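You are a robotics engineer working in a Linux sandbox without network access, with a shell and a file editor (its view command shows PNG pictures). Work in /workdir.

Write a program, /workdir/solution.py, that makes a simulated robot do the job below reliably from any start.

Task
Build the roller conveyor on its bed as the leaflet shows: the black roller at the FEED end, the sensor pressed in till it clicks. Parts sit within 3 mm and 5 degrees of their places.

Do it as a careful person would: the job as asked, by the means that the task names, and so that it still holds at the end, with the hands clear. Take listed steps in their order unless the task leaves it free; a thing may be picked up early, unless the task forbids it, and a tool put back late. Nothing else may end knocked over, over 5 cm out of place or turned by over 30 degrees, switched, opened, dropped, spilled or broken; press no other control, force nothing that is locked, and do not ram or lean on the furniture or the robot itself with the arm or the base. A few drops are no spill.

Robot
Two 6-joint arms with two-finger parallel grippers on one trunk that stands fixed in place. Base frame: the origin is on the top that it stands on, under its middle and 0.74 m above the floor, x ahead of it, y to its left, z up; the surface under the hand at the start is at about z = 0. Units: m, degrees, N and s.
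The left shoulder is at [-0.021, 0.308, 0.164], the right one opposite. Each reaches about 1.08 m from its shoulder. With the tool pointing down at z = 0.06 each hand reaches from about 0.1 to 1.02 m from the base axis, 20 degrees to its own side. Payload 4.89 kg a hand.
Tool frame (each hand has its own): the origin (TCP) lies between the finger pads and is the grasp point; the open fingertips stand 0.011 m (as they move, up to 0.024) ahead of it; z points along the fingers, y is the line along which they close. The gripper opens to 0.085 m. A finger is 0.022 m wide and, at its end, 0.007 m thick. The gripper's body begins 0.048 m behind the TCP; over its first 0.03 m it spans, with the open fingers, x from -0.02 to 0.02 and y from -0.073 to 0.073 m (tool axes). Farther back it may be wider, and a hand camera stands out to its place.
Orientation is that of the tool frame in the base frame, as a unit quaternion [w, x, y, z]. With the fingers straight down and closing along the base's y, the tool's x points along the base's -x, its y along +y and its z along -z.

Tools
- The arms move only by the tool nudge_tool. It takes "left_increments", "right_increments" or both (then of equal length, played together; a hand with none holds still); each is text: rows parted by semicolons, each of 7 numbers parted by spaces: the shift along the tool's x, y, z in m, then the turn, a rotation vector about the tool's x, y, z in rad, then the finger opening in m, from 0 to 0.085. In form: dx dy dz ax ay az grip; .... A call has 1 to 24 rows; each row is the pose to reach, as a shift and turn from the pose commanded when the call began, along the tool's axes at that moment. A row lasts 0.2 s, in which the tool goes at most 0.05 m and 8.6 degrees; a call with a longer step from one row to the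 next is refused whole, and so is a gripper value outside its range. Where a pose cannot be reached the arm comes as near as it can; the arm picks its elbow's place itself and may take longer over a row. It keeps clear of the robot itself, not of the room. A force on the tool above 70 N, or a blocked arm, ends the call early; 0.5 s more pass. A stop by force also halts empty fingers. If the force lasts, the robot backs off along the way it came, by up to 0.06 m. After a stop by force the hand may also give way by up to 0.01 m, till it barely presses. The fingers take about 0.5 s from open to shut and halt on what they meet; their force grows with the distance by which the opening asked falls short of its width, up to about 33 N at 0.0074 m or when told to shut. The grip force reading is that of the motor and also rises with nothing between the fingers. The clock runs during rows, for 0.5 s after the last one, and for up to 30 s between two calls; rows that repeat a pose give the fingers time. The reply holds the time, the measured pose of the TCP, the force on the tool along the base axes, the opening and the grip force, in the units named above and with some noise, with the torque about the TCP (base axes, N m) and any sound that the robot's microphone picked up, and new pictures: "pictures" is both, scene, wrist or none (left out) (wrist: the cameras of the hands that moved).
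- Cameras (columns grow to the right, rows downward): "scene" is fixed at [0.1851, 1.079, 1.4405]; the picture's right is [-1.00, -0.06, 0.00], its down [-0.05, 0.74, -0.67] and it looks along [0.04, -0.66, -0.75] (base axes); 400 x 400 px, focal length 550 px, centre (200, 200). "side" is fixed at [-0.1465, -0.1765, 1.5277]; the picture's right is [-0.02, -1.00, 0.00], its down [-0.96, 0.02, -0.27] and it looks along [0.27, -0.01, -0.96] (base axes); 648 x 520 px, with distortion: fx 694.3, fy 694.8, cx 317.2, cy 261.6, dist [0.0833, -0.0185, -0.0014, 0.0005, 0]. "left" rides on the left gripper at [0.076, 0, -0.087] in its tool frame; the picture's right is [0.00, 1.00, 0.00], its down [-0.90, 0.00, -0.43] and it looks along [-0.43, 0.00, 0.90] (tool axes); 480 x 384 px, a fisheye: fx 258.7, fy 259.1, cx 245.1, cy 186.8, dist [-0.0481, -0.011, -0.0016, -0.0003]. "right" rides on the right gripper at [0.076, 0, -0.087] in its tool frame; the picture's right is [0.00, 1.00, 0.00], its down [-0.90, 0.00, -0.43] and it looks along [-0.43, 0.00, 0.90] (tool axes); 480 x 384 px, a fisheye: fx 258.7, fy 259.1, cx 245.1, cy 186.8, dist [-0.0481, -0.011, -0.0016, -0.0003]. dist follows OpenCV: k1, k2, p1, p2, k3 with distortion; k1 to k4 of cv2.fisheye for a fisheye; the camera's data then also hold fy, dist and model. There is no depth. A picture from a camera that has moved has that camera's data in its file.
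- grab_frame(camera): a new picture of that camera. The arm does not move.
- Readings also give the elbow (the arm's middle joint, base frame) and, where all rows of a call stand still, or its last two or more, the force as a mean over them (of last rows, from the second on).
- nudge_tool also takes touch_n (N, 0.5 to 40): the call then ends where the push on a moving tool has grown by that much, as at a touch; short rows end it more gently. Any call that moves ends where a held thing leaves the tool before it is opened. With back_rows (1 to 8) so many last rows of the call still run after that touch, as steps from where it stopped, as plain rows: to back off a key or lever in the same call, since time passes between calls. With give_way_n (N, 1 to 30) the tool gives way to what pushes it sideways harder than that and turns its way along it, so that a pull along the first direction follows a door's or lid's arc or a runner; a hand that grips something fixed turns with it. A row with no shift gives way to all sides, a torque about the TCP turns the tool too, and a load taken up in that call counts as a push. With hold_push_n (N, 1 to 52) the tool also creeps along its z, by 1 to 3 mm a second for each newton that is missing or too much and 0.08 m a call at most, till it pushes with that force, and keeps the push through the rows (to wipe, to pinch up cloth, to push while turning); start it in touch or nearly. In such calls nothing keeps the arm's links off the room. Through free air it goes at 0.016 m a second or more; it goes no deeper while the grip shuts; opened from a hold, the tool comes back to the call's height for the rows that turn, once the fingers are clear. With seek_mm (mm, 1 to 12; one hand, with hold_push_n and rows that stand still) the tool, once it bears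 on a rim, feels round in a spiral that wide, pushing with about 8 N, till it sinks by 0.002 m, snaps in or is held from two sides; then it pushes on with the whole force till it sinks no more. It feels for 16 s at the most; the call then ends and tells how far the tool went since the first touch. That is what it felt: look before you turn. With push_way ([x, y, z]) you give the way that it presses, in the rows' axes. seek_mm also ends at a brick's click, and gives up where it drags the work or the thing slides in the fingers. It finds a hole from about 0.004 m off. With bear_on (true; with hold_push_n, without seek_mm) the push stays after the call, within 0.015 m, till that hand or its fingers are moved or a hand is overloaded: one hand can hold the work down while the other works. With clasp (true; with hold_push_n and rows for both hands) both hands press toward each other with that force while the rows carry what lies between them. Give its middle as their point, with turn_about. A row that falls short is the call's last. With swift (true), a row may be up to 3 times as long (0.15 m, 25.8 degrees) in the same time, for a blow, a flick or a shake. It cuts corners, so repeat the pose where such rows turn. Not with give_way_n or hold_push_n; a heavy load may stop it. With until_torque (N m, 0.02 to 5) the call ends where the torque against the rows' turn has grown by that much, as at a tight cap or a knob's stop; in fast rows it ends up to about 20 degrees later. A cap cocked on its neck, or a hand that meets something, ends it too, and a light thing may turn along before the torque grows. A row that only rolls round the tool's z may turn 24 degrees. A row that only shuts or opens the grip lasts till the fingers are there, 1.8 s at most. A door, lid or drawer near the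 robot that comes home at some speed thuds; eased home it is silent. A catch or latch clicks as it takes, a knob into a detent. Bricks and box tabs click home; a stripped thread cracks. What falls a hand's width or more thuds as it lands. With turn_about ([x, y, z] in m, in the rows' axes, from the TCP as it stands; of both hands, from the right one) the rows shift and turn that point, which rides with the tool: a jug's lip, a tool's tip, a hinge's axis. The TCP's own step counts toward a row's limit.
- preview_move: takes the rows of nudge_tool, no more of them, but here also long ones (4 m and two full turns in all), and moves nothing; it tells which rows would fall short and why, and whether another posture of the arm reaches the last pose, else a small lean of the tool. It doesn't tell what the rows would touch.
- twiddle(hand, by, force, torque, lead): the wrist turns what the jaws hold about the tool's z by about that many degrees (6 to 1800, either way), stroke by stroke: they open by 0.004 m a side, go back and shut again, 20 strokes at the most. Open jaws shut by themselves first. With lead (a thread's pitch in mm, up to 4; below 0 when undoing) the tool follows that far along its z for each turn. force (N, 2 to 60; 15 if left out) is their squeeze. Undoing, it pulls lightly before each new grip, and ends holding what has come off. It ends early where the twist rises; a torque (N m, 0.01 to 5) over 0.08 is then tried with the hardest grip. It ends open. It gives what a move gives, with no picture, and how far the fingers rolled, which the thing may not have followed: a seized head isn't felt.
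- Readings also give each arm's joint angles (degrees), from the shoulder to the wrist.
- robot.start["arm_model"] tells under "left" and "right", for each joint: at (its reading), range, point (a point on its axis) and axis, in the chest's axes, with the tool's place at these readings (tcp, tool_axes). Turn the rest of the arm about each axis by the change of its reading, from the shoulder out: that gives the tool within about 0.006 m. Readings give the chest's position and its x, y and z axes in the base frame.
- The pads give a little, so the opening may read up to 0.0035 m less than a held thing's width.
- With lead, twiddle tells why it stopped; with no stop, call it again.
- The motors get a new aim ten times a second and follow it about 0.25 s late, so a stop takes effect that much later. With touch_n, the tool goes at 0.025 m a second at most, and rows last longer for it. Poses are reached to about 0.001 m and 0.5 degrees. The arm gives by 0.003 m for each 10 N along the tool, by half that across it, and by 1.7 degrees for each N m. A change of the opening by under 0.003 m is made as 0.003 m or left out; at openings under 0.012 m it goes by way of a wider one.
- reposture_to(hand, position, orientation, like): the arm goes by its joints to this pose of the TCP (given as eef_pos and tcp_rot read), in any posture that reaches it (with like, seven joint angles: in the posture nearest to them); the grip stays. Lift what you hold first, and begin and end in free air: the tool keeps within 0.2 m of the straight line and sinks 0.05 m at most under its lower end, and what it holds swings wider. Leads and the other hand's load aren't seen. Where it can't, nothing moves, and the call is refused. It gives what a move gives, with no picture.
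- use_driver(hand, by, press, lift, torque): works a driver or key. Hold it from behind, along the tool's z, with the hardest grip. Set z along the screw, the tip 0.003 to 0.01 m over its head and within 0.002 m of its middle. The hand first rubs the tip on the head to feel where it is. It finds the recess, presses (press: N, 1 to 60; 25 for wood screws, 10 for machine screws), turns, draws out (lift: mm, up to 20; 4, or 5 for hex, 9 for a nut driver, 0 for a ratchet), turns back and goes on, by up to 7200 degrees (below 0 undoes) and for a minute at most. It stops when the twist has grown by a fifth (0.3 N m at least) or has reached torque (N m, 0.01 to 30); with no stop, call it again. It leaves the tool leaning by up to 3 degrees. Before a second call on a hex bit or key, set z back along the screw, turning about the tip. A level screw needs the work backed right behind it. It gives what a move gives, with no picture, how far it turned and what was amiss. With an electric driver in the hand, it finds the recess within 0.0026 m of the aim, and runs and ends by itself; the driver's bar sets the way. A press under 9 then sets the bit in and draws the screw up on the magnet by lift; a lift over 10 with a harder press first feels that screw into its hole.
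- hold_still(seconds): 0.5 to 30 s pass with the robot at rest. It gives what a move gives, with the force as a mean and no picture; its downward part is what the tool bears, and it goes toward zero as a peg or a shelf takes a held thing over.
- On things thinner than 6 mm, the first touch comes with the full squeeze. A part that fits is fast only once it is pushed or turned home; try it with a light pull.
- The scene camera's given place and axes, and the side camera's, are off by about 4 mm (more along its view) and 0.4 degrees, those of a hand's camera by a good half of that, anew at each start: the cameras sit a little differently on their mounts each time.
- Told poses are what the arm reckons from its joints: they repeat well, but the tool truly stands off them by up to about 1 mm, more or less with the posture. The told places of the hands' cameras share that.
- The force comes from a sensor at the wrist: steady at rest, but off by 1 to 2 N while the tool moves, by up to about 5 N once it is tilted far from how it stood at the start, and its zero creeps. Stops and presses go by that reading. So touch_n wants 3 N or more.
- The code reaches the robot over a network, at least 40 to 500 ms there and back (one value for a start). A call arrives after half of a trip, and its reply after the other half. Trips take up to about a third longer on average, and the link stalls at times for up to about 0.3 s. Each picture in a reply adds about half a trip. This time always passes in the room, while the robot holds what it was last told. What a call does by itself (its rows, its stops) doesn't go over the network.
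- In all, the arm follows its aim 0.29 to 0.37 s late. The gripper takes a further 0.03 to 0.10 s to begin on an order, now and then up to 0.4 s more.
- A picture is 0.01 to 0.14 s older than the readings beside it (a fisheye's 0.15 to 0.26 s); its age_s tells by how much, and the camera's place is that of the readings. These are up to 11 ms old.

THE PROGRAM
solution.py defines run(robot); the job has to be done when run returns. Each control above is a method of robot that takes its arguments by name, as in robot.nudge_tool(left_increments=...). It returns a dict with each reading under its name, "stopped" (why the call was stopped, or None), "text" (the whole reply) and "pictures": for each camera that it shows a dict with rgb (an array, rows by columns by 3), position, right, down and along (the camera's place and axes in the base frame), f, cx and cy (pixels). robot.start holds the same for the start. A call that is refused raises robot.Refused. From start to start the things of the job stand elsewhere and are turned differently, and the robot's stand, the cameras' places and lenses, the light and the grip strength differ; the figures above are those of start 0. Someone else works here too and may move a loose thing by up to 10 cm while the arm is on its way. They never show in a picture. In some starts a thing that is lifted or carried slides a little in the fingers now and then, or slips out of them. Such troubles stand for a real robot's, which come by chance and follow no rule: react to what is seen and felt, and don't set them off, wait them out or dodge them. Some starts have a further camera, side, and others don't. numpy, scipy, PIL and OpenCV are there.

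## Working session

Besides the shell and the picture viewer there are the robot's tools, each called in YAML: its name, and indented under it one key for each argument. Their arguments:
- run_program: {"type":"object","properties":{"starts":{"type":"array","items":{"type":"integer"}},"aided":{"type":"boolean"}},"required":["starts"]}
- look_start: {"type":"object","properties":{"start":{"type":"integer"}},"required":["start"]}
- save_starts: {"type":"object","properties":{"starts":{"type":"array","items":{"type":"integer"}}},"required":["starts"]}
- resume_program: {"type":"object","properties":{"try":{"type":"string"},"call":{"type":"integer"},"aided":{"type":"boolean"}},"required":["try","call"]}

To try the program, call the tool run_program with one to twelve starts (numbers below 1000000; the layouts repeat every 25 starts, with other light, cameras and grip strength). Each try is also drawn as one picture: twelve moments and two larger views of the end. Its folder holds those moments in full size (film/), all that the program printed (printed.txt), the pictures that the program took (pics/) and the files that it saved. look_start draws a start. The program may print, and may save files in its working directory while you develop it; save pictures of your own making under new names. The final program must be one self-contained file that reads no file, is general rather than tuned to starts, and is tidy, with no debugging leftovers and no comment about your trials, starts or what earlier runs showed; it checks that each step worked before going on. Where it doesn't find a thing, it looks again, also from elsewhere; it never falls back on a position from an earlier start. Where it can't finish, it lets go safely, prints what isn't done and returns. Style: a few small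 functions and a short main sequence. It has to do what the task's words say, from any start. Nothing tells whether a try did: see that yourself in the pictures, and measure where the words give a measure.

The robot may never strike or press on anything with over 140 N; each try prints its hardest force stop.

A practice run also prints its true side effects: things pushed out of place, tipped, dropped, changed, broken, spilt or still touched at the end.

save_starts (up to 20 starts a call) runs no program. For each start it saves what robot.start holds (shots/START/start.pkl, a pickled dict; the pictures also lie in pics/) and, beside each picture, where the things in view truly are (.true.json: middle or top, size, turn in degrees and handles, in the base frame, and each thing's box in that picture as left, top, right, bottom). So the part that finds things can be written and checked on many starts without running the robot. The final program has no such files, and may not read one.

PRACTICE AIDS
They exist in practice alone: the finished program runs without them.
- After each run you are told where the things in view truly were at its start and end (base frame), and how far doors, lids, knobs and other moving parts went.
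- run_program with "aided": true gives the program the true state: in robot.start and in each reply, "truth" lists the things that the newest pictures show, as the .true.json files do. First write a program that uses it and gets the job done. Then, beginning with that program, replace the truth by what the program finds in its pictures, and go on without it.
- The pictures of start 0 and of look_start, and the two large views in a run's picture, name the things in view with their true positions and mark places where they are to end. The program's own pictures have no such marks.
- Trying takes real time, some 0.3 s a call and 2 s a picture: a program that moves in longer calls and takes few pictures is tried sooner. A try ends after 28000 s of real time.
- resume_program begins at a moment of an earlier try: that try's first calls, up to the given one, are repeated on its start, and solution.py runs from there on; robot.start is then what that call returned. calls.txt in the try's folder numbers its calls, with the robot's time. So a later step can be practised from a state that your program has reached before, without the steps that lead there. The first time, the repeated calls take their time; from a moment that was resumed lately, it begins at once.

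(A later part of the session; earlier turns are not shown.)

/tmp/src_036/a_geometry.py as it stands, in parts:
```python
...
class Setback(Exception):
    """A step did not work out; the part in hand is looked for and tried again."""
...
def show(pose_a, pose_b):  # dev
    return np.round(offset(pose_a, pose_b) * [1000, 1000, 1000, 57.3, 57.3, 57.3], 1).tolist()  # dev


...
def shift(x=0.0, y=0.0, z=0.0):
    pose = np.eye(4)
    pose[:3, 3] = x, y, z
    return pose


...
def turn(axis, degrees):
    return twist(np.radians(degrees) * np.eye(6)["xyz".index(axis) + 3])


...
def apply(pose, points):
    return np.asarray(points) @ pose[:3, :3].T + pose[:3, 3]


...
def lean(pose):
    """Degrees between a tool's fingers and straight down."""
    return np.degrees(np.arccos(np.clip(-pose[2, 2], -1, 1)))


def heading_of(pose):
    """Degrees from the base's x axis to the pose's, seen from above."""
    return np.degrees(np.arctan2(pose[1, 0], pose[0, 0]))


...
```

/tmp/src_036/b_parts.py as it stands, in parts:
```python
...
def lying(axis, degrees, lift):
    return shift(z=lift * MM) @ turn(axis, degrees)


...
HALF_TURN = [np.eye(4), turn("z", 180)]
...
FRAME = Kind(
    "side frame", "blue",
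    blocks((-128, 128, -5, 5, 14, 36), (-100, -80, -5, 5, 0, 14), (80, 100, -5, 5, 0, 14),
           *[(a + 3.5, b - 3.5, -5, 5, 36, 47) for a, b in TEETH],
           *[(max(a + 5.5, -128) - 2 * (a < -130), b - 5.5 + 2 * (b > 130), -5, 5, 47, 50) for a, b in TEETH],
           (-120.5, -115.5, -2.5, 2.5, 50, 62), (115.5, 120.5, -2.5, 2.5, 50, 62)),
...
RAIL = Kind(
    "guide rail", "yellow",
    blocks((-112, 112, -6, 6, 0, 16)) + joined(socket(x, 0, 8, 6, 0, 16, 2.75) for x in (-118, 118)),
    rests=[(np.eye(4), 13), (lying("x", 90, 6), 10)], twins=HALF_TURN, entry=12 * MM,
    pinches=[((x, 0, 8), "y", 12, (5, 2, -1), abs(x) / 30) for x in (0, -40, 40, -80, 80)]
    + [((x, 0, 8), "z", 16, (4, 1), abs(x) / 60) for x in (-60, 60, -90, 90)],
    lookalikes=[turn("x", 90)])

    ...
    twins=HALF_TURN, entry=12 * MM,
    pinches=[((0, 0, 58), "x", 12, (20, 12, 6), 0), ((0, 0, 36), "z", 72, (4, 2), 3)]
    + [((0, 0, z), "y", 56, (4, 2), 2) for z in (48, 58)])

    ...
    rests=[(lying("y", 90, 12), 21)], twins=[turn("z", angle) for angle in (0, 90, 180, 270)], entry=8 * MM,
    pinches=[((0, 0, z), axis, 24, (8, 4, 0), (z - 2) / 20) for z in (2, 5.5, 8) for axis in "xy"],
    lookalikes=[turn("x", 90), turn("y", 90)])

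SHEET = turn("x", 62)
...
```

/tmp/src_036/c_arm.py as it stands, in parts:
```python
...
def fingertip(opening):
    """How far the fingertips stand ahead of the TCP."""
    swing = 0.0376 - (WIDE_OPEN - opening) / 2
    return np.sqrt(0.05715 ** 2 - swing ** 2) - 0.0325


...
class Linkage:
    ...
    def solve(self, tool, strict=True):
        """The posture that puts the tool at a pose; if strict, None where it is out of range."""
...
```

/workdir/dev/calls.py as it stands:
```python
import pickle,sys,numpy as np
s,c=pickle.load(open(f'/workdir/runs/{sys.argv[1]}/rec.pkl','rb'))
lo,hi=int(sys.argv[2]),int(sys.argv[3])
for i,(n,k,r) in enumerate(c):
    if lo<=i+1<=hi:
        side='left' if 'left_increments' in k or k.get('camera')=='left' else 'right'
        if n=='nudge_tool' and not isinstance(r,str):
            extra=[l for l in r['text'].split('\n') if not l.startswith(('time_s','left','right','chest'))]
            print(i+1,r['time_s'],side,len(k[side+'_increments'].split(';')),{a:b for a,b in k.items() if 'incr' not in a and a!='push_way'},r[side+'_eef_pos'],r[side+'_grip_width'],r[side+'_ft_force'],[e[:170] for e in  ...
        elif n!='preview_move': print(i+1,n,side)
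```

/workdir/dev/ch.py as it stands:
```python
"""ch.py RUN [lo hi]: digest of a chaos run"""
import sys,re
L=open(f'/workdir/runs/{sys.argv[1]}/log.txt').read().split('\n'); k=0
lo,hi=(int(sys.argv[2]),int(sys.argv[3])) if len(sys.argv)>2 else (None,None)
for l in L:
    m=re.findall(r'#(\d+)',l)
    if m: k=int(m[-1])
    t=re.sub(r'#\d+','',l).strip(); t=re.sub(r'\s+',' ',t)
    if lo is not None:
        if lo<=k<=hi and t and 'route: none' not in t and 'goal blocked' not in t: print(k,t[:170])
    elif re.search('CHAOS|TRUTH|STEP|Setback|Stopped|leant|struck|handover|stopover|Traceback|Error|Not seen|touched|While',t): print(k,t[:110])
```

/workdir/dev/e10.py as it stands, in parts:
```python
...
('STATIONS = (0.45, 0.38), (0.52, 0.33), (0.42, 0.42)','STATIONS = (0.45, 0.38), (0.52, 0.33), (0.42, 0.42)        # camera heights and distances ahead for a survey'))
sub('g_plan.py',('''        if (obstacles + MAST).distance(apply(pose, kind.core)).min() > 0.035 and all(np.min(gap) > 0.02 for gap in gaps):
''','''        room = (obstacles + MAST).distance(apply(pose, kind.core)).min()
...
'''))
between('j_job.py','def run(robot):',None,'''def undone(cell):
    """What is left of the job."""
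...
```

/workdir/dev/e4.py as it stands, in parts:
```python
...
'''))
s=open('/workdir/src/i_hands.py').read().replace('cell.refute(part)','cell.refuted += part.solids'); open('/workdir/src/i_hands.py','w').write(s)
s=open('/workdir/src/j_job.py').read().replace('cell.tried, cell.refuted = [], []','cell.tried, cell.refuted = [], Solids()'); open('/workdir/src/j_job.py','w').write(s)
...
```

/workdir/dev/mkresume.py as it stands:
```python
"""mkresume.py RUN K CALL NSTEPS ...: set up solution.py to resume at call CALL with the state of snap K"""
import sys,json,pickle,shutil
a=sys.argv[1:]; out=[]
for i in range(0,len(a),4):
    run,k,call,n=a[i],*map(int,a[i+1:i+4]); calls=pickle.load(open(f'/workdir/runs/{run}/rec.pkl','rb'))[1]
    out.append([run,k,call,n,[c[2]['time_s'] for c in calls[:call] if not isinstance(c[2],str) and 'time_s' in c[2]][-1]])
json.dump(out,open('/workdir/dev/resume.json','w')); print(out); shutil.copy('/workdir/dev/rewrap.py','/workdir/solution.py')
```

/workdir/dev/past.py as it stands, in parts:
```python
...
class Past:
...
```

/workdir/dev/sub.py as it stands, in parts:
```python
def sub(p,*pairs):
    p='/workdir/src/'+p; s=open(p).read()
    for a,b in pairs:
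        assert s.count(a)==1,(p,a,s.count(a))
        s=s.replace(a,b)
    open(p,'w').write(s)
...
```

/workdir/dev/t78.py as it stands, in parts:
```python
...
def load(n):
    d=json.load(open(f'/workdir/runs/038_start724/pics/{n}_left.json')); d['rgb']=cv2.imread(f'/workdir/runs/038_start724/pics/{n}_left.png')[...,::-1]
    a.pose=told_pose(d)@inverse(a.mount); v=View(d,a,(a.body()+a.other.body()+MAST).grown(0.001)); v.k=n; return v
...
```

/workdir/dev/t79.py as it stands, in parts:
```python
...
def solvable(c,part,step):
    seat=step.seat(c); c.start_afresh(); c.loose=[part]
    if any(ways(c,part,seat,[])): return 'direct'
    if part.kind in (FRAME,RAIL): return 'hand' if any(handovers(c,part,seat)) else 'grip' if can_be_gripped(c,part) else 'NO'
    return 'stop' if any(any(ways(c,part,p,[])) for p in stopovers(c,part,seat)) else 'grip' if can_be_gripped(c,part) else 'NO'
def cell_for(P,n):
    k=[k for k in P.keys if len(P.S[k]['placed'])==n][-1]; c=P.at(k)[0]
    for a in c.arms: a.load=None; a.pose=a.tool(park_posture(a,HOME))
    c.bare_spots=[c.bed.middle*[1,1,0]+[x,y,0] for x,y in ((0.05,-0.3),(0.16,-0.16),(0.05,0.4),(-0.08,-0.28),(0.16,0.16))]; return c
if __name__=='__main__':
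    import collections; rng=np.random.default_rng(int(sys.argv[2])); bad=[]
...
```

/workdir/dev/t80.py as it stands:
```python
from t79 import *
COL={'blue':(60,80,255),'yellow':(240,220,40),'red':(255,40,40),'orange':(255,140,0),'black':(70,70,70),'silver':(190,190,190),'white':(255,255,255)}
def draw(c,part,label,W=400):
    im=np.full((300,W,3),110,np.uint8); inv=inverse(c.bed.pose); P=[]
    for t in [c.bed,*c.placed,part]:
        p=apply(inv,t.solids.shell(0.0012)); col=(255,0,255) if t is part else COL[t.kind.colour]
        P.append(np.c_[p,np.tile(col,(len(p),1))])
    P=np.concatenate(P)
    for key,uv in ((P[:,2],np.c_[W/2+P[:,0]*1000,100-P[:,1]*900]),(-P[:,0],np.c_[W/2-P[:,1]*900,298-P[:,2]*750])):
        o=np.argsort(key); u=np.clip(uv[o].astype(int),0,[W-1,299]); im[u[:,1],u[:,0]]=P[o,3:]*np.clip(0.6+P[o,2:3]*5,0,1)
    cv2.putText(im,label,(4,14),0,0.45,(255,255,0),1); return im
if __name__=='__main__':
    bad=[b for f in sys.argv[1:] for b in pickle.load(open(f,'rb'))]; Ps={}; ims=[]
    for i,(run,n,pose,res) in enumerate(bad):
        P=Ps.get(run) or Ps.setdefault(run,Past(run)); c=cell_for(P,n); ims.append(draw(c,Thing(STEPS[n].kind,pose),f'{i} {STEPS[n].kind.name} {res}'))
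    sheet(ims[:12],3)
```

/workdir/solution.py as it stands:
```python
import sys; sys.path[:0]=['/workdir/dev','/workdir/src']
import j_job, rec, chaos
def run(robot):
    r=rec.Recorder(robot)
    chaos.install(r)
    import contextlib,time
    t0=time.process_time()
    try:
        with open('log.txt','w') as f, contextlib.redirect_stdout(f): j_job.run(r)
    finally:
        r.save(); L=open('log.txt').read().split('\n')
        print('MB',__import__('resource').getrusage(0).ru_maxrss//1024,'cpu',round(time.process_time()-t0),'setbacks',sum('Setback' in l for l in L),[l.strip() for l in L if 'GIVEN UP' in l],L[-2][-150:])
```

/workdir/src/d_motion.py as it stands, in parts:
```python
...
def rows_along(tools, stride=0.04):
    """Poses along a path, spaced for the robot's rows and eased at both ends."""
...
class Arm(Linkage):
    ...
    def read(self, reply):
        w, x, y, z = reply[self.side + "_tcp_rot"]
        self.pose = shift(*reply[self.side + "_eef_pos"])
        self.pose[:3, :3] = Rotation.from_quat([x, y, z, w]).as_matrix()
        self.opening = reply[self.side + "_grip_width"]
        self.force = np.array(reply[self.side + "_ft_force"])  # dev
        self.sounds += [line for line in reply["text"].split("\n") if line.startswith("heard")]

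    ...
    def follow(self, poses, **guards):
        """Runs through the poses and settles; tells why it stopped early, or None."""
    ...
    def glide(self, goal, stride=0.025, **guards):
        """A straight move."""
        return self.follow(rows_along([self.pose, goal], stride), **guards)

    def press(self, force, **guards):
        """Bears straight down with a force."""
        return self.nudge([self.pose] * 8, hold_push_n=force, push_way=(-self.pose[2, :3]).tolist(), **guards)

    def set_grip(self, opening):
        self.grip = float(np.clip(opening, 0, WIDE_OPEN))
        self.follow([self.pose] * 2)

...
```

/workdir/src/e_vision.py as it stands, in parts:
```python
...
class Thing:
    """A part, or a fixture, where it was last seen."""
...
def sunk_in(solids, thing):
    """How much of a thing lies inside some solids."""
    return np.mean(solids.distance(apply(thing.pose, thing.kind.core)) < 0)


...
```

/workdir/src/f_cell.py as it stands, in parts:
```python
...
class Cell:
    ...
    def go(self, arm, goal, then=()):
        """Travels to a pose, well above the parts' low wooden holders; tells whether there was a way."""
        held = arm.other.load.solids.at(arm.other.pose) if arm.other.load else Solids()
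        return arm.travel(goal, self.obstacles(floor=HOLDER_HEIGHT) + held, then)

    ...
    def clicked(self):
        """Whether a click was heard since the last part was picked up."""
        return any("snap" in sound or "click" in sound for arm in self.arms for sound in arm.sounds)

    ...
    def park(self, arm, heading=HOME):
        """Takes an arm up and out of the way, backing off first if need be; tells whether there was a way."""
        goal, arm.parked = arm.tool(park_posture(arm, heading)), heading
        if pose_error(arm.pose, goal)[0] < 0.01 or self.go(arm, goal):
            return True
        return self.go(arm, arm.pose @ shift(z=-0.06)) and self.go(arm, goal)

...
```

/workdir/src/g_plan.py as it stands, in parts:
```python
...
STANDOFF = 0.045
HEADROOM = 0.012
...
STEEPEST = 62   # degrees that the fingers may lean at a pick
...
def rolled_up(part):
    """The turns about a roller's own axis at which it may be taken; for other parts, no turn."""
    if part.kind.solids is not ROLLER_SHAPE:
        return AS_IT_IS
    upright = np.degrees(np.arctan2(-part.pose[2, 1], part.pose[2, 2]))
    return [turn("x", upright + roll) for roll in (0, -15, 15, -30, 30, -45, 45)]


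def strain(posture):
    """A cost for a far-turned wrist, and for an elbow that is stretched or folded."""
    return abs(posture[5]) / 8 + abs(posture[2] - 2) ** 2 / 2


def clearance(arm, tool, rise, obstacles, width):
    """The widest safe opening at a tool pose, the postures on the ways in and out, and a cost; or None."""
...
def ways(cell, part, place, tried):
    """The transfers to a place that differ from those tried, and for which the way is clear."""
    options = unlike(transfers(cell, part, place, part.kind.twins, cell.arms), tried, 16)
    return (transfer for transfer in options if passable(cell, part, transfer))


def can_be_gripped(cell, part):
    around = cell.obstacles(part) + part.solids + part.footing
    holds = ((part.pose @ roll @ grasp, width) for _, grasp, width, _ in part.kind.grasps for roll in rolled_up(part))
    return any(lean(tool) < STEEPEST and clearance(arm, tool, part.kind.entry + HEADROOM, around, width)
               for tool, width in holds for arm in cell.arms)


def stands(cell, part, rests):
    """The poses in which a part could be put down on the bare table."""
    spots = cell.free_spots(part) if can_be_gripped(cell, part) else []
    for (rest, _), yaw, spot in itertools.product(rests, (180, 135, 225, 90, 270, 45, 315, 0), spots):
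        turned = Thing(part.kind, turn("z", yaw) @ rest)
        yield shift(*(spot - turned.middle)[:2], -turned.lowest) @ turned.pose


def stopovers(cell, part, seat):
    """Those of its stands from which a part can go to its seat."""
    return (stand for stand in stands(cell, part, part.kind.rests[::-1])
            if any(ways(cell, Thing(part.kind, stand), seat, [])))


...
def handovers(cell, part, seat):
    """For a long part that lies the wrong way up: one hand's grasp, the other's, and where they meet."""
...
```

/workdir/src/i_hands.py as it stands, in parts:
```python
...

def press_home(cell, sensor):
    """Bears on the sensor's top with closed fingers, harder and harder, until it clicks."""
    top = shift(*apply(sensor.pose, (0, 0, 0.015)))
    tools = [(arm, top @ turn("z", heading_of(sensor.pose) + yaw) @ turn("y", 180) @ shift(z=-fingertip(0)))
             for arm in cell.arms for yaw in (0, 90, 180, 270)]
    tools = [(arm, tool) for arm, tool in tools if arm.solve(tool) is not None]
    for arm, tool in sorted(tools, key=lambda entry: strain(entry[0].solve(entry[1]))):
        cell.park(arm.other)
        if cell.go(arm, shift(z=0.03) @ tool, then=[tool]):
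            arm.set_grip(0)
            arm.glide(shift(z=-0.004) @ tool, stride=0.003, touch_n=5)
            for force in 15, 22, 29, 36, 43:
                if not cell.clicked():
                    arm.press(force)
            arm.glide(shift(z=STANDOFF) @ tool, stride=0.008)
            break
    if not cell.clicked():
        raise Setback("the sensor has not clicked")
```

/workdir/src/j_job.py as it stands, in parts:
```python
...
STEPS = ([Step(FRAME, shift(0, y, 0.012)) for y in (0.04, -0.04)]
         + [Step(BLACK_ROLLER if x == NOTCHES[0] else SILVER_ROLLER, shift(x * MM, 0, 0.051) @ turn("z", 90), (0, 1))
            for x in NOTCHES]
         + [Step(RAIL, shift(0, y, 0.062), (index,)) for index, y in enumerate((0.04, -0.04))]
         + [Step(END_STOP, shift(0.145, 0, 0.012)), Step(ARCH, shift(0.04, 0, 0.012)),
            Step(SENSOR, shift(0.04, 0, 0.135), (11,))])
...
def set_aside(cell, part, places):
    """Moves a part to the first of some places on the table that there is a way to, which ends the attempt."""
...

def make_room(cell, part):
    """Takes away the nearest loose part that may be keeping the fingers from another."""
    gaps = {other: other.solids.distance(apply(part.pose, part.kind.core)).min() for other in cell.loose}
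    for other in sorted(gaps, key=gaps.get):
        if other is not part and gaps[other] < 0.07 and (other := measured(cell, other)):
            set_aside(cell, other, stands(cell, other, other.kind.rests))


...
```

```bash
cd /workdir && python dev/ch.py 039_start716 82 160 | cut -c1-200; cat dev/past.py
```

```text
87 look side frame [ 0.467 -0.297 0.042] 0.19 2 [([0.467, -0.297, 0.042], 0.83)]
87 lookalikes [-0.0, -0.0, 0.0, -0.0, 0.0, 0.0] 0.83 0.84 False
87 right lean 1 0.032 0.032 0.3 [-0. 0. 0.037]
91 hover [-0.1, 0.0, 0.3, 0.1, 0.1, -0.0] support 0.93
91 confirm side frame support 0.93 share 0.99
91 grip 0.0101 [-0.4, 0.2, -0.4, 0.0, -0.0, 0.3] [ 0. -0.5 0.8]
96 in hand [0.1, -0.1, -0.7, -0.0, 0.3, -0.1] support 0.93 evidence 304 views 1
96 STOP right stopped in row 7 (right hand): the held thing left the tool; the commanded pose is now the measured one [ 0.4661 -0.2759 0.1826] 0.0
96 Setback: the side frame slipped out of the fingers.
106 look side frame [ 0.466 -0.276 0.032] 0.19 2 [([0.431, -0.311, 0.023], 0.79)]
112 look side frame [ 0.431 -0.311 0.023] 0.19 2 [([0.431, -0.311, 0.023], 0.79)]
112 lookalikes [0.1, 0.0, -0.0, 0.0, 0.0, -0.0] 0.79 0.79 False
112 handover [ 0.36 -0.3 0.11] [-0.04 0. 0.055]
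112 right lean 2 0.058 0.058 0.3 [0.06 0.02 0.032]
116 hover [-0.3, 0.0, 0.0, -0.2, 0.0, 0.1] support 0.78
116 confirm side frame support 0.78 share 0.96
116 grip 0.036 [0.1, 0.0, -0.5, 0.0, 0.1, 0.1] [-0.6 -0.4 0.3]
121 in hand [-0.1, 0.0, -1.4, 0.0, 0.2, -0.0] support 0.83 evidence 409 views 1
124 in hand [-0.2, -0.1, 0.3, 0.0, 0.0, 0.1] support 0.83 evidence 322 views 1
129 hover [0.1, -2.1, 0.1, -0.1, -0.1, -0.0] support 0.94
129 confirm side frame support 0.94 share 0.93
129 grip 0.0104 [0.5, 0.3, -0.4, -0.2, 0.1, 0.3] [0.8 2.2 3. ]
137 in hand [0.0, -0.1, -0.3, -0.0, -0.0, -0.0] support 0.92 evidence 260 views 1
137 STOP left stopped in row 16 (left hand): the held thing left the tool; the commanded pose is now the measured one [0.2692 0.0895 0.1223] 0.0
137 Setback: the side frame slipped out of the fingers.
147 look side frame [0.269 0.049 0.042] 0.19 2 [([0.32, 0.016, 0.027], 0.82)]
153 look side frame [0.32 0.016 0.027] 0.19 2 [([0.319, 0.015, 0.028], 0.78)]
153 lookalikes [-0.1, -0.5, 0.0, -0.7, -0.0, 0.1] 0.78 0.78 False
153 Setback: no side frame can be taken to its seat.
159 look side frame [0.319 0.015 0.028] 0.19 2 [([0.319, 0.016, 0.028], 0.77)]
159 lookalikes [-0.1, 0.2, -0.0, 0.3, 0.0, 0.0] 0.77 0.78 False
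159 Setback: no side frame can be taken to its seat.
"""Past(run).at(k) -> (cell, arm, view) as they were at the snap of call k"""
import sys,pickle; sys.path[:0]=['/workdir/dev','/workdir/src']
from j_job import *
from view import tile
KINDS={k.name:k for k in [*KIT,BED,LEAFLET]}
def thing(t): return t and Thing(KINDS[t[0]],t[1].copy(),t[2])
class Past:
    def __init__(s,run):
        s.start,s.calls=pickle.load(open(f'/workdir/runs/{run}/rec.pkl','rb')); s.S=pickle.load(open(f'/workdir/runs/{run}/states.pkl','rb'))
        s.cell=Cell(s); s.keys=[k for k in s.S if k!='cal']
        for a in s.cell.arms: a.camera_error,a.white=s.S['cal'][a.side]
    def at(s,k):
        c,d=s.cell,s.S[k]
        for a in c.arms: p,a.opening,l=d['arms'][a.side]; a.pose=p; a.load=thing(l)
        c.loose=[thing(t) for t in d['loose']]; c.placed=[thing(t) for t in d['placed']]; c.bed=thing(d['bed']); c.leaflet=thing(d['leaflet'])
        arm=[a for a in c.arms if a.side==d['side']][0]; pic=s.calls[k-1][2]['pictures'][arm.side]
        v=View(pic,arm,(arm.body()+arm.other.body()+MAST).grown(0.001)); v.k=k
        return c,arm,v
def overlay(things,v,label='',screens=Solids(),size=480,zoom=True):
    px=[v.pixels(apply(t.pose,visible_edges(t.kind,v,inverse(v.pose)@t.pose,screens)[0])) for t in things]
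    allpx=np.concatenate(px) if px and zoom else np.zeros((0,2))
    if not len(allpx): allpx=np.array([[15,15.],[465,369]])
    lo,hi=allpx.min(0),allpx.max(0); c=(lo+hi)/2; z=size/max((hi-lo).max()+30,90)
    A=np.array([[-z,0,size/2+z*c[0]],[0,-z,size/2+z*c[1]]])
    im=cv2.warpAffine(np.uint8(np.clip(v.image/v.arm.white*170,0,255)),A,(size,size),flags=cv2.INTER_CUBIC)
    for p,col in zip(px,itertools.cycle([(0,255,0),(255,0,255),(255,255,0),(0,255,255)])):
        for u,w in p@A[:,:2].T+A[:,2]: cv2.circle(im,(int(round(u)),int(round(w))),1,col,-1)
    cv2.putText(im,f'{v.k} {label}',(4,16),0,0.5,(255,255,0),1); return im
def sheet(ims,cols=3): tile(ims,cols,'/workdir/dev/v.png')
```

```bash
cd /workdir/dev && python t80.py bad0.pkl bad1.pkl && echo ok
```

```text
ok
```

View /workdir/dev/v.png

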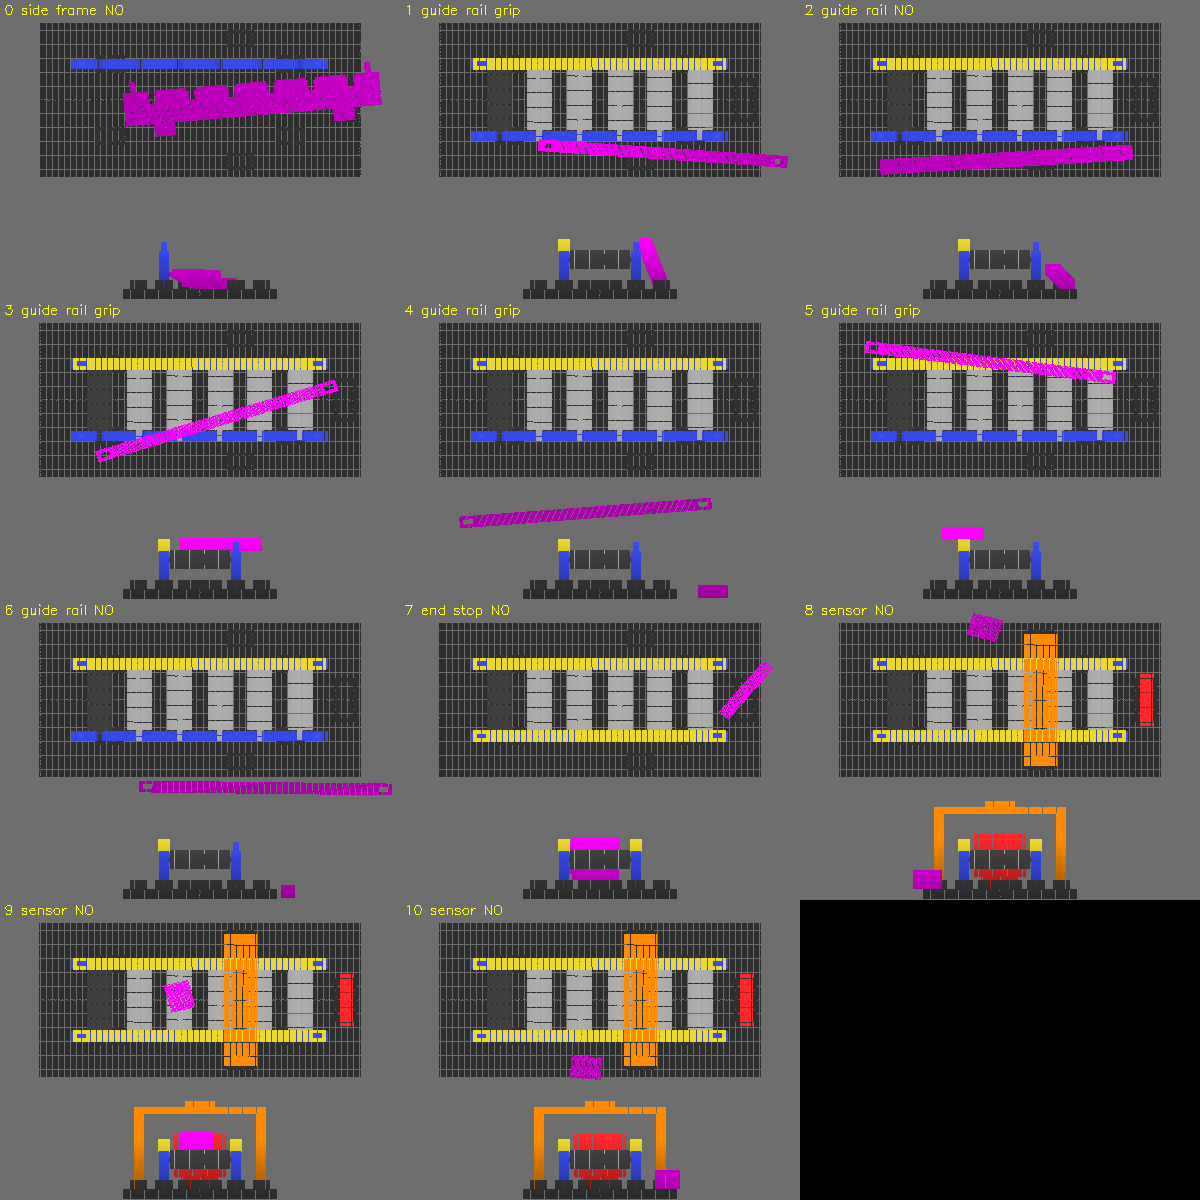

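```bash
cd /workdir && cp -r src /tmp/src_040 && cat dev/sub.py && cat > /tmp/e1.py <<'EOF'
import sys; sys.path.insert(0,'/workdir/dev')
from sub import *
sub('b_parts.py',
('''    rests=[(np.eye(4), 13), (lying("x", 90, 6), 10)], twins=HALF_TURN, entry=12 * MM,
    pinches=[((x, 0, 8), "y", 12, (5, 2, -1), abs(x) / 30) for x in (0, -40, 40, -80, 80)]
    + [((x, 0, 8), "z", 16, (4, 1), abs(x) / 60) for x in (-60, 60, -90, 90)],
''','''    rests=[(np.eye(4), 13), (lying("x", 90, 6), 10)], entry=12 * MM,
    twins=[face @ twin for face in (np.eye(4), lying("x", 180, 16)) for twin in HALF_TURN],
    pinches=[((x, 0, 8), "y", 12, (5, 2, -1), abs(x) / 30) for x in (0, -40, 40, -80, 80, -105, 105)]
    + [((x, 0, 8), "z", 16, (4, 1), abs(x) / 60) for x in (-60, 60, -90, 90)],
'''),
('''    pinches=[((0, 0, 58), "x", 12, (20, 12, 6), 0), ((0, 0, 36), "z", 72, (4, 2), 3)]
''','''    pinches=[((0, 0, 58), "x", 12, (20, 12, 6), 0), ((0, 0, 30), "x", 12, (0, -10), 3), ((0, 0, 36), "z", 72, (4, 2), 3)]
'''),
('''    pinches=[((0, 0, z), axis, 24, (8, 4, 0), (z - 2) / 20) for z in (2, 5.5, 8) for axis in "xy"],
''','''    pinches=[((0, 0, z), axis, 24, (8, 4, 0), (z - 2) / 20) for z in (2, 5.5, 8) for axis in "xy"]
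    + [((0, 0, 0), "z", 30, (6, 0), 2)],
'''))
sub('g_plan.py',
('''def can_be_gripped(cell, part):
    around = cell.obstacles(part) + part.solids + part.footing
    holds = ((part.pose @ roll @ grasp, width) for _, grasp, width, _ in part.kind.grasps for roll in rolled_up(part))
    return any(lean(tool) < STEEPEST and clearance(arm, tool, part.kind.entry + HEADROOM, around, width)
               for tool, width in holds for arm in cell.arms)
''','''def can_be_gripped(cell, part, obstacles):
    around = obstacles + part.solids + part.footing
    holds = ((part.pose @ roll @ grasp, width) for _, grasp, width, _ in part.kind.grasps for roll in rolled_up(part))
    return any(lean(tool) < STEEPEST and clearance(arm, tool, part.kind.entry + HEADROOM, around, width)
               for tool, width in holds for arm in cell.arms)


def fingertips_on(cell, point, leans=(0,)):
    """The arms, each with a tool pose, that can put the closed fingertips on a point; the easiest first."""
    tools = [(arm, shift(*point) @ turn("z", heading_of(cell.bed.pose) + yaw) @ turn("y", 180 + pitch)
              @ shift(z=-fingertip(0))) for arm in cell.arms for yaw in (0, 90, 180, 270) for pitch in leans]
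    tools = [(arm, tool) for arm, tool in tools if arm.solve(tool) is not None]
    return sorted(tools, key=lambda entry: strain(entry[0].solve(entry[1])) + lean(entry[1]) / 25)


def drags(cell, part):
    """How fingertips on top of a part can draw it to where it can be gripped: an arm, its pose and a shift."""
    obstacles, points = cell.obstacles(part), apply(part.pose, part.kind.core)
    top = points[np.argmin(np.linalg.norm(points - part.middle - 0.05 * UP, axis=1))] + 1.5 * MM * UP
    for reach, heading in itertools.product((0.035, 0.06, 0.1), range(0, 360, 45)):
        way = reach * (cell.bed.pose @ turn("z", heading))[:3, 0]
        moves = [shift(*way * share) for share in np.linspace(0, 1, 8)]
        path = [Thing(part.kind, shift(z=0.002) @ move @ part.pose) for move in moves[1:]]
        if not any(sunk_in(obstacles, moved) for moved in path) and can_be_gripped(cell, path[-1], obstacles):
            yield from ((arm, tool, way) for arm, tool in fingertips_on(cell, top, (0, -25, 25))
                        if all(clearance(arm, move @ tool, HEADROOM, obstacles, 0) for move in moves))
'''),
('can_be_gripped(cell, part) else []','can_be_gripped(cell, part, cell.obstacles(part)) else []'))
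s=open('/workdir/src/i_hands.py').read()
i=s.index('def press_home')
s=s[:i]+'''def touch(cell, arm, tool):
    """Sets the closed fingertips down at a tool pose, until they bear; tells whether there was a way."""
    cell.park(arm.other)
    arm.set_grip(0)
    if not cell.go(arm, tool @ shift(z=-0.03), then=[tool]):
        return False
    arm.glide(tool @ shift(z=0.004), stride=0.003, touch_n=5)
    return True


def draw_clear(cell, part):
    """Draws a part that the fingers cannot get round into the open, which ends the attempt."""
    for arm, tool, way in drags(cell, part):
        if touch(cell, arm, tool):
            log("  drag", np.round(way, 3), show(tool, arm.pose), arm.force)  # dev
            start = shift(z=-0.0015) @ arm.pose
            arm.follow([start, *rows_along([start, shift(*way) @ start], 0.005)], touch_n=15)
            log("  dragged", show(start, arm.pose), arm.force)  # dev
            part.pose = shift(*(arm.pose - start)[:2, 3]) @ part.pose
            cell.fallen.add(part.kind)
            arm.glide(arm.pose @ shift(z=-STANDOFF), stride=0.008)
            raise Setback(f"the {part.kind.name} had to be drawn clear first")


def press_home(cell, sensor):
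    """Bears on the sensor's top with closed fingers, harder and harder, until it clicks."""
    for arm, tool in fingertips_on(cell, apply(sensor.pose, (0, 0, 0.015))):
        if touch(cell, arm, tool):
            for force in 15, 22, 29, 36, 43:
                if not cell.clicked():
                    arm.press(force)
            arm.glide(shift(z=STANDOFF) @ tool, stride=0.008)
            break
    if not cell.clicked():
        raise Setback("the sensor has not clicked")
'''
open('/workdir/src/i_hands.py','w').write(s)
sub('j_job.py',
('''        make_room(cell, part)
    raise''','''        make_room(cell, part)
        set_aside(cell, part, stands(cell, part, part.kind.rests[::-1]))
        draw_clear(cell, part)
    raise'''))
EOF
python /tmp/e1.py && cat > dev/t81.py <<'EOF'
from t79 import *
bad=[b for f in sys.argv[1:] for b in pickle.load(open(f,'rb'))]; Ps={}
for i,(run,n,pose,res) in enumerate(bad):
    P=Ps.get(run) or Ps.setdefault(run,Past(run)); c=cell_for(P,n); t=time.time()
    with contextlib.redirect_stdout(io.StringIO()): r=solvable(c,Thing(STEPS[n].kind,pose),STEPS[n])
    print(i,STEPS[n].kind.name,res,'->',r,round(time.time()-t),flush=True)
EOF
python - <<'EOF'
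import re
s=open('/workdir/dev/t79.py').read()
a=s.index("    if part.kind in (FRAME,RAIL): return"); b=s.index("def cell_for")
s=s[:a]+'''    if part.kind in (FRAME,RAIL):
        if any(handovers(c,part,seat)): return 'hand'
    elif any(any(ways(c,part,p,[])) for p in stopovers(c,part,seat)): return 'stop'
    if any(any(ways(c,part,p,[])) for p in stands(c,part,part.kind.rests[::-1])): return 'aside'
    if any(True for _ in drags(c,part)): return 'drag'
    return 'grip' if can_be_gripped(c,part,c.obstacles(part)) else 'NO'
'''+s[b:]
open('/workdir/dev/t79.py','w').write(s)
EOF
cd dev && timeout 560 python t81.py bad0.pkl bad1.pkl
```

```text
def sub(p,*pairs):
    p='/workdir/src/'+p; s=open(p).read()
    for a,b in pairs:
        assert s.count(a)==1,(p,a,s.count(a))
        s=s.replace(a,b)
    open(p,'w').write(s)
def between(p,first,last,new):
    """replace from the text first up to (not including) the text last (None: the end)"""
    p='/workdir/src/'+p; s=open(p).read()
    a=s.index(first); b=len(s) if last is None else s.index(last,a+1)
    open(p,'w').write(s[:a]+new+s[b:])
0 side frame NO -> drag 11
1 guide rail grip -> direct 6
2 guide rail NO -> drag 33
3 guide rail grip -> direct 0
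4 guide rail grip -> direct 0
5 guide rail grip -> direct 0
6 guide rail NO -> direct 7
7 end stop NO -> aside 441
8 sensor NO -> stop 29
9 sensor NO -> direct 12
```

```bash
cd /workdir && cat dev/rewrap.py && python dev/calls.py 039_start716 136 156 | cut -c1-160
```

```text
import sys; sys.path[:0]=['/workdir/dev','/workdir/src']
import json,contextlib,numpy as np
import j_job,resume,past
from j_job import *
def run(robot):
    name,k,call,n=json.load(open('/workdir/dev/resume.json'))[0] if False else min(json.load(open('/workdir/dev/resume.json')),key=lambda e:abs(e[4]-robot.start['time_s']))[:4]
    P=past.Past(name); views=[P.at(j)[2] for j in P.keys[:16]]; c0=P.at(P.keys[16])[0]; first=[t.middle for t in c0.loose if t.kind in ON_BARE_TABLE]
    cell,r=resume.cell_from(robot,name,k,call); cell.views=views
    spots = cell.bed.middle * [1, 1, 0] + np.mgrid[-0.08:0.25:0.08, -0.56:0.6:0.08, 0:1].reshape(3, -1).T
    cell.bare_spots=first+[s for s in spots if looks_bare(views,s)]
    cell.fallen.add(STEPS[len(cell.placed)].kind)
    try:
        with open('log.txt','w') as f, contextlib.redirect_stdout(f):
            for arm in cell.arms:
                if arm.load:
                    i=P.keys.index(k); g=P.S[P.keys[i-1]]; step=STEPS[len(cell.placed)]; arm.held=arm.opening; arm.other.parked=HOME
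                    tool=P.calls[k-3][2]; arm2=Arm(P,arm.side); arm2.read(tool); arm.origin=[(arm2.pose,past.thing(g['loose'][0]))]
                    twin=inverse(step.seat(cell))@P.S[P.keys[i+1]]['arms'][arm.side][0]@arm.load.pose; twin[:3,3]=0
                    twin=turn('z',180*(twin[0,0]<0))@turn('x',np.degrees(np.arctan2(twin[2,1],twin[2,2]))) if step.kind.solids is ROLLER_SHAPE else min(step.kind.twins,key=lambda t:pose_error(t,twin)[1])
                    try:
                        measure_load(cell,arm); deliver(cell,step,Transfer(arm,None,twin,None,None,0,0,0,arm.held+0.005,HOME)); print('  STEP DONE at once'); n-=1
                    except Setback as e: print('Setback',e); recover(cell)
            for step in STEPS[len(cell.placed):][:n]:
                persist(cell,install,step); print('  STEP DONE',step.kind.name,len(r.calls))
            stand_clear(cell)
    finally:
        r.save(); print([l.strip() for l in open('log.txt') if 'Setback' in l or 'STEP' in l])
136 254.2 right 20 {} [0.4606, -0.4026, 0.4198] 0.0583 [-0.5, -0.9, -0.4] ['head pan, tilt: [9.3, 66.2]']
137 grab_frame left
139 258.6 left 18 {} [0.2692, 0.0895, 0.1223] 0.0 [0.8, 0.0, 0.2] ['head pan, tilt: [9.3, 66.2]', 'stopped in row 16 (left hand): the held thing left the tool; 
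140 260.5 left 4 {} [0.2693, 0.0896, 0.122] 0.0227 [0.5, -0.2, 0.5] ['head pan, tilt: [9.3, 66.2]']
141 263.0 left 8 {} [0.2694, 0.0896, 0.167] 0.0227 [0.5, 0.2, 0.4] ['head pan, tilt: [9.3, 66.2]']
143 265.4 left 7 {} [0.269, 0.0191, 0.2363] 0.0227 [0.1, 0.2, 0.7] ['head pan, tilt: [9.3, 66.2]']
144 grab_frame left
146 268.9 left 11 {} [0.2302, 0.0877, 0.2303] 0.0227 [0.2, 0.8, 2.1] ['head pan, tilt: [9.3, 66.2]']
147 grab_frame left
149 279.3 left 8 {} [0.3409, -0.0053, 0.2209] 0.0227 [-0.3, 0.6, 1.0] ['head pan, tilt: [9.3, 66.2]']
150 grab_frame left
152 282.8 left 11 {} [0.2649, 0.0155, 0.2162] 0.0227 [1.0, 1.8, 1.0] ['head pan, tilt: [9.3, 66.2]']
153 grab_frame left
155 303.5 left 8 {} [0.3493, 0.0162, 0.2233] 0.0227 [-0.2, 0.1, 0.5] ['head pan, tilt: [9.3, 66.2]']
156 grab_frame left
```

```bash
cd /workdir && python dev/mkresume.py 039_start716 153 152 1
```

```text
[['039_start716', 153, 152, 1, 282.8]]
```

resume_program:
  try: "039_start716"
  call: 152

```text
start 716: the program crashed; ended at 1095 s after 258 calls; force stops 0; side effects: none; picture: runs/041_start716/film.png
truly, at the start (base frame, m): side frame middle [0.417, -0.317, 0.039], turned -68.0 degrees; guide rail middle [0.064, -0.196, 0.008], turned 65.0 degrees; side frame middle [0.467, -0.297, 0.039], turned -68.0 degrees; guide rail middle [0.26, -0.299, 0.008], turned -76.0 degrees; drive roller middle [0.217, 0.392, 0.018], turned -107.0 degrees; roller middle [0.205, 0.354, 0.018], turned -107.0 degrees; roller middle [0.169, 0.245, 0.012], turned -108.0 degrees; roller middle [0.262, 0.546, 0.016], turned -16.0 degrees; roller middle [0.24, 0.468, 0.018], turned -107.0 degrees; roller middle [0.229, 0.43, 0.018], turned -107.0 degrees; sensor arch middle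 [0.386, 0.561, 0.062], turned -24.0 degrees; end stop middle [0.455, 0.116, 0.044], turned -16.0 degrees; counting sensor middle [0.446, 0.212, 0.012], turned -172.0 degrees; leaflet middle [0.603, 0.114, 0.133], turned -91.0 degrees; frame rack middle [0.442, -0.307, 0.009], turned -68.0 degrees; slotted block middle [0.455, 0.116, 0.009], turned -16.0 degrees
truly, at the end (base frame, m): side frame middle [0.35, 0.05, 0.043], turned 90.0 degrees; guide rail middle [0.064, -0.196, 0.008], turned 65.0 degrees; side frame middle [0.315, 0.018, 0.024], turned -88.0 degrees; guide rail middle [0.26, -0.299, 0.008], turned -76.0 degrees; drive roller middle [0.217, 0.392, 0.018], turned -107.0 degrees; roller middle [0.205, 0.354, 0.018], turned -107.0 degrees; roller middle [0.169, 0.245, 0.012], turned -108.0 degrees; roller middle [0.262, 0.546, 0.016], turned -16.0 degrees; roller middle [0.24, 0.468, 0.018], turned -107.0 degrees; roller middle [0.229, 0.43, 0.018], turned -107.0 degrees; sensor arch middle [0.386, 0.561, 0.062], turned -24.0 degrees; end stop middle [0.455, 0.116, 0.044], turned -16.0 degrees; counting sensor middle [0.446, 0.212, 0.012], turned -172.0 degrees; conveyor bed middle [0.31, 0.05, 0.012], turned -90.0 degrees; slotted block middle [0.455, 0.116, 0.009], turned -16.0 degrees; leaflet middle [0.603, 0.114, 0.133], turned -91.0 degrees
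['Setback: the side frame had to be drawn clear first.', 'Setback: the side frame had to be drawn clear first.', 'Setback: no side frame can be taken to its seat.', 'Setback: no side frame can be taken to its seat.', 'Setback: the side frame had to be drawn clear first.', 'Setback: no side frame can be taken to its seat.', 'Setback: the side frame had to be drawn clear first.', 'Setback: the side frame had to be drawn clear first.', 'Setback: no side frame can be taken to its seat.', 'Setback: no side frame can be taken to its seat.', 'Setback: the side frame had to be drawn clear first.', 'Setback: the side frame had to be drawn clear first.', 'Setback: the side frame had to be drawn clear first.', 'Setback: the side frame had to be drawn clear first.', 'Setback: the side frame had to be drawn clear first.', 'Setback: the side frame had to be drawn clear first.']
Traceback (most recent call last):
  File "solution.py", line 24, in run
    persist(cell,install,step); print('  STEP DONE',step.kind.name,len(r.calls))
    ~~~~~~~^^^^^^^^^^^^^^^^^^^
  File "/workdir/src/j_job.py", line 128, in persist
    return action(cell, *arguments)
  File "/workdir/src/j_job.py", line 87, in install
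    draw_clear(cell, part)
    ~~~~~~~~~~^^^^^^^^^^^^
  File "/workdir/src/i_hands.py", line 265, in draw_clear
    raise Setback(f"the {part.kind.name} had to be drawn clear first")
a_geometry.Setback: the side frame had to be drawn clear first
```

```bash
cd /workdir && cut -c1-170 runs/041_start716/log.txt | grep -v lookalikes | head -60; ls runs/041_start716/ runs/041_start716/film | head -40
```

```text
      #3      #6    look side frame [0.32  0.016 0.027] 0.19 2 [([0.319, 0.016, 0.028], 0.76)]
  drag [-0.   -0.06  0.  ] [-0.4, -0.1, 2.7, 0.5, -0.0, 0.3] [-0.9 -0.5  0.2]
  dragged [-0.5, -58.5, -1.4, -0.2, 0.0, 0.0] [-0.6  3.   5.5]
Setback: the side frame had to be drawn clear first.
      #17      #20    look side frame [ 0.32  -0.043  0.028] 0.19 2 [([0.32, 0.015, 0.028], 0.76)]
      #25      #28    look side frame [0.32  0.015 0.028] 0.19 2 [([0.319, 0.016, 0.028], 0.75)]
  drag [-0.   -0.06  0.  ] [-0.4, -0.0, 3.0, -0.3, 0.0, -0.0] [ 0.  -0.5  0.9]
  dragged [0.2, -58.3, -2.4, -0.2, 0.0, 0.0] [-0.7  4.3  8. ]
Setback: the side frame had to be drawn clear first.
      #39      #42    look side frame [ 0.319 -0.043  0.028] 0.19 2 [([0.319, 0.015, 0.028], 0.77)]
      #47      #50    look side frame [0.319 0.015 0.028] 0.19 2 [([0.318, 0.015, 0.028], 0.77)]
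Setback: no side frame can be taken to its seat.
      #53      #56    look side frame [0.318 0.015 0.028] 0.19 2 [([0.318, 0.015, 0.028], 0.77)]
Setback: no side frame can be taken to its seat.
      #59      #62    look side frame [0.318 0.015 0.028] 0.19 2 [([0.318, 0.015, 0.028], 0.79)]
  drag [-0.025 -0.025  0.   ] [-0.2, -0.3, 2.9, 0.1, -0.0, -0.0] [0.5 0.3 1.2]
  dragged [24.9, -24.8, 0.5, -0.1, -0.1, 0.0] [ 0.3 -0.3  0.2]
Setback: the side frame had to be drawn clear first.
      #73      #76    look side frame [ 0.293 -0.009  0.028] 0.19 2 [([0.317, 0.015, 0.024], 0.83)]
Setback: no side frame can be taken to its seat.
      #81      #84    look side frame [0.317 0.015 0.024] 0.19 2 [([0.316, 0.016, 0.024], 0.85)]
  drag [-0.   -0.06  0.  ] [-0.8, -0.1, 0.9, -0.2, 0.0, 0.2] [-0.1  0.1  0.8]
  dragged [-0.3, -46.5, -4.2, -0.2, 0.0, -0.0] [-0.4 -0.5  1.2]
Setback: the side frame had to be drawn clear first.
      #95      #98    look side frame [ 0.316 -0.031  0.024] 0.19 2 [([0.316, 0.019, 0.024], 0.85)]
      #103      #106    look side frame [0.316 0.019 0.024] 0.19 2 [([0.316, 0.019, 0.024], 0.84)]
  drag [-0.   -0.06  0.  ] [0.1, 0.4, 0.5, 0.1, -0.0, 0.1] [0.6 0.  0.4]
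  dragged [-0.8, -57.8, -4.1, -0.5, 0.0, -0.0] [-1.2  7.2  9.7]
Setback: the side frame had to be drawn clear first.
      #117      #120    look side frame [ 0.317 -0.038  0.024] 0.19 2 [([0.318, 0.015, 0.024], 0.86)]
      #125      #128    look side frame [0.318 0.015 0.024] 0.19 2 [([0.317, 0.016, 0.024], 0.84)]
Setback: no side frame can be taken to its seat.
      #131      #134    look side frame [0.317 0.016 0.024] 0.19 2 [([0.317, 0.015, 0.023], 0.82)]
Setback: no side frame can be taken to its seat.
      #137      #140    look side frame [0.317 0.015 0.023] 0.19 2 [([0.317, 0.016, 0.024], 0.85)]
  drag [-0.   -0.06  0.  ] [-0.1, 0.5, 1.1, -0.1, -0.1, 0.2] [0.  0.  0.8]
  dragged [-0.3, -53.8, -4.7, -0.5, 0.0, 0.1] [ 0.  -0.9  1. ]
Setback: the side frame had to be drawn clear first.
      #151      #154    look side frame [ 0.317 -0.038  0.024] 0.19 2 [([0.318, 0.018, 0.024], 0.85)]
      #159      #162    look side frame [0.318 0.018 0.024] 0.19 2 [([0.317, 0.018, 0.024], 0.85)]
  drag [-0.   -0.06  0.  ] [-0.0, 0.1, 1.1, 0.0, 0.0, 0.1] [1.1 0.6 0.8]
  dragged [-0.3, -54.2, -4.7, -0.6, 0.0, 0.1] [ 0.6 -1.   0.7]
Setback: the side frame had to be drawn clear first.
      #173      #176    look side frame [ 0.317 -0.036  0.024] 0.19 2 [([0.318, 0.018, 0.023], 0.85)]
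      #181      #184    look side frame [0.318 0.018 0.023] 0.19 2 [([0.317, 0.018, 0.024], 0.83)]
  drag [-0.   -0.06  0.  ] [0.2, 0.1, 0.5, 0.2, -0.0, -0.3] [ 0.8 -0.4  0.8]
  dragged [0.4, -45.6, -3.6, -0.5, -0.0, 0.1] [ 0.4 -1.7  1.6]
Setback: the side frame had to be drawn clear first.
      #195      #198    look side frame [ 0.317 -0.028  0.024] 0.19 2 [([0.318, 0.019, 0.024], 0.85)]
      #203      #206    look side frame [0.318 0.019 0.024] 0.19 2 [([0.317, 0.02, 0.023], 0.83)]
  drag [-0.   -0.06  0.  ] [-0.3, 0.7, 0.3, 0.3, -0.2, -0.2] [ 0.5 -0.2  1.1]
  dragged [0.7, -46.6, -3.8, -0.7, 0.1, 0.1] [-0.1 -1.   1.4]
Setback: the side frame had to be drawn clear first.
      #217      #220    look side frame [ 0.317 -0.027  0.023] 0.19 2 [([0.318, 0.018, 0.024], 0.85)]
      #225      #228    look side frame [0.318 0.018 0.024] 0.19 2 [([0.317, 0.019, 0.023], 0.84)]
  drag [-0.   -0.06  0.  ] [-0.7, 0.3, 0.5, 0.1, -0.1, -0.3] [ 0.3 -0.2  1. ]
  dragged [1.0, -49.1, -4.3, -0.5, 0.1, 0.1] [ 0.1 -1.   1.6]
Setback: the side frame had to be drawn clear first.
      #239      #242    look side frame [ 0.316 -0.03   0.023] 0.19 2 [([0.318, 0.019, 0.024], 0.86)]
      #247      #250    look side frame [0.318 0.019 0.024] 0.19 2 [([0.317, 0.02, 0.024], 0.85)]
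runs/041_start716/:
calls.txt
film
film.png
log.txt
pics
printed.txt
rec.pkl
solution.py
states.pkl

runs/041_start716/film:
00_0s.png
01_43s.png
02_70s.png
03_125s.png
04_159s.png
05_234s.png
06_305s.png
07_435s.png
08_556s.png
09_782s.png
10_938s.png
11_1095s.png
```

```bash
cd /workdir && ls runs/041_start716/pics | head -8; python - <<'EOF'
import cv2,glob,numpy as np
f=sorted(glob.glob('/workdir/runs/041_start716/pics/*.png')); print(len(f))
f=[x for x in f if 'left' in x or 'right' in x]
ims=[cv2.imread(x) for x in (f[2],f[3],f[16],f[17])]
cv2.imwrite('/workdir/dev/v.png',cv2.resize(np.vstack([np.hstack(ims[:2]),np.hstack(ims[2:])]),None,fx=1.3,fy=1.3))
EOF
```

```text
185_left.json
185_left.png
188_left.json
188_left.png
201_right.json
201_right.png
204_right.json
204_right.png
50
```

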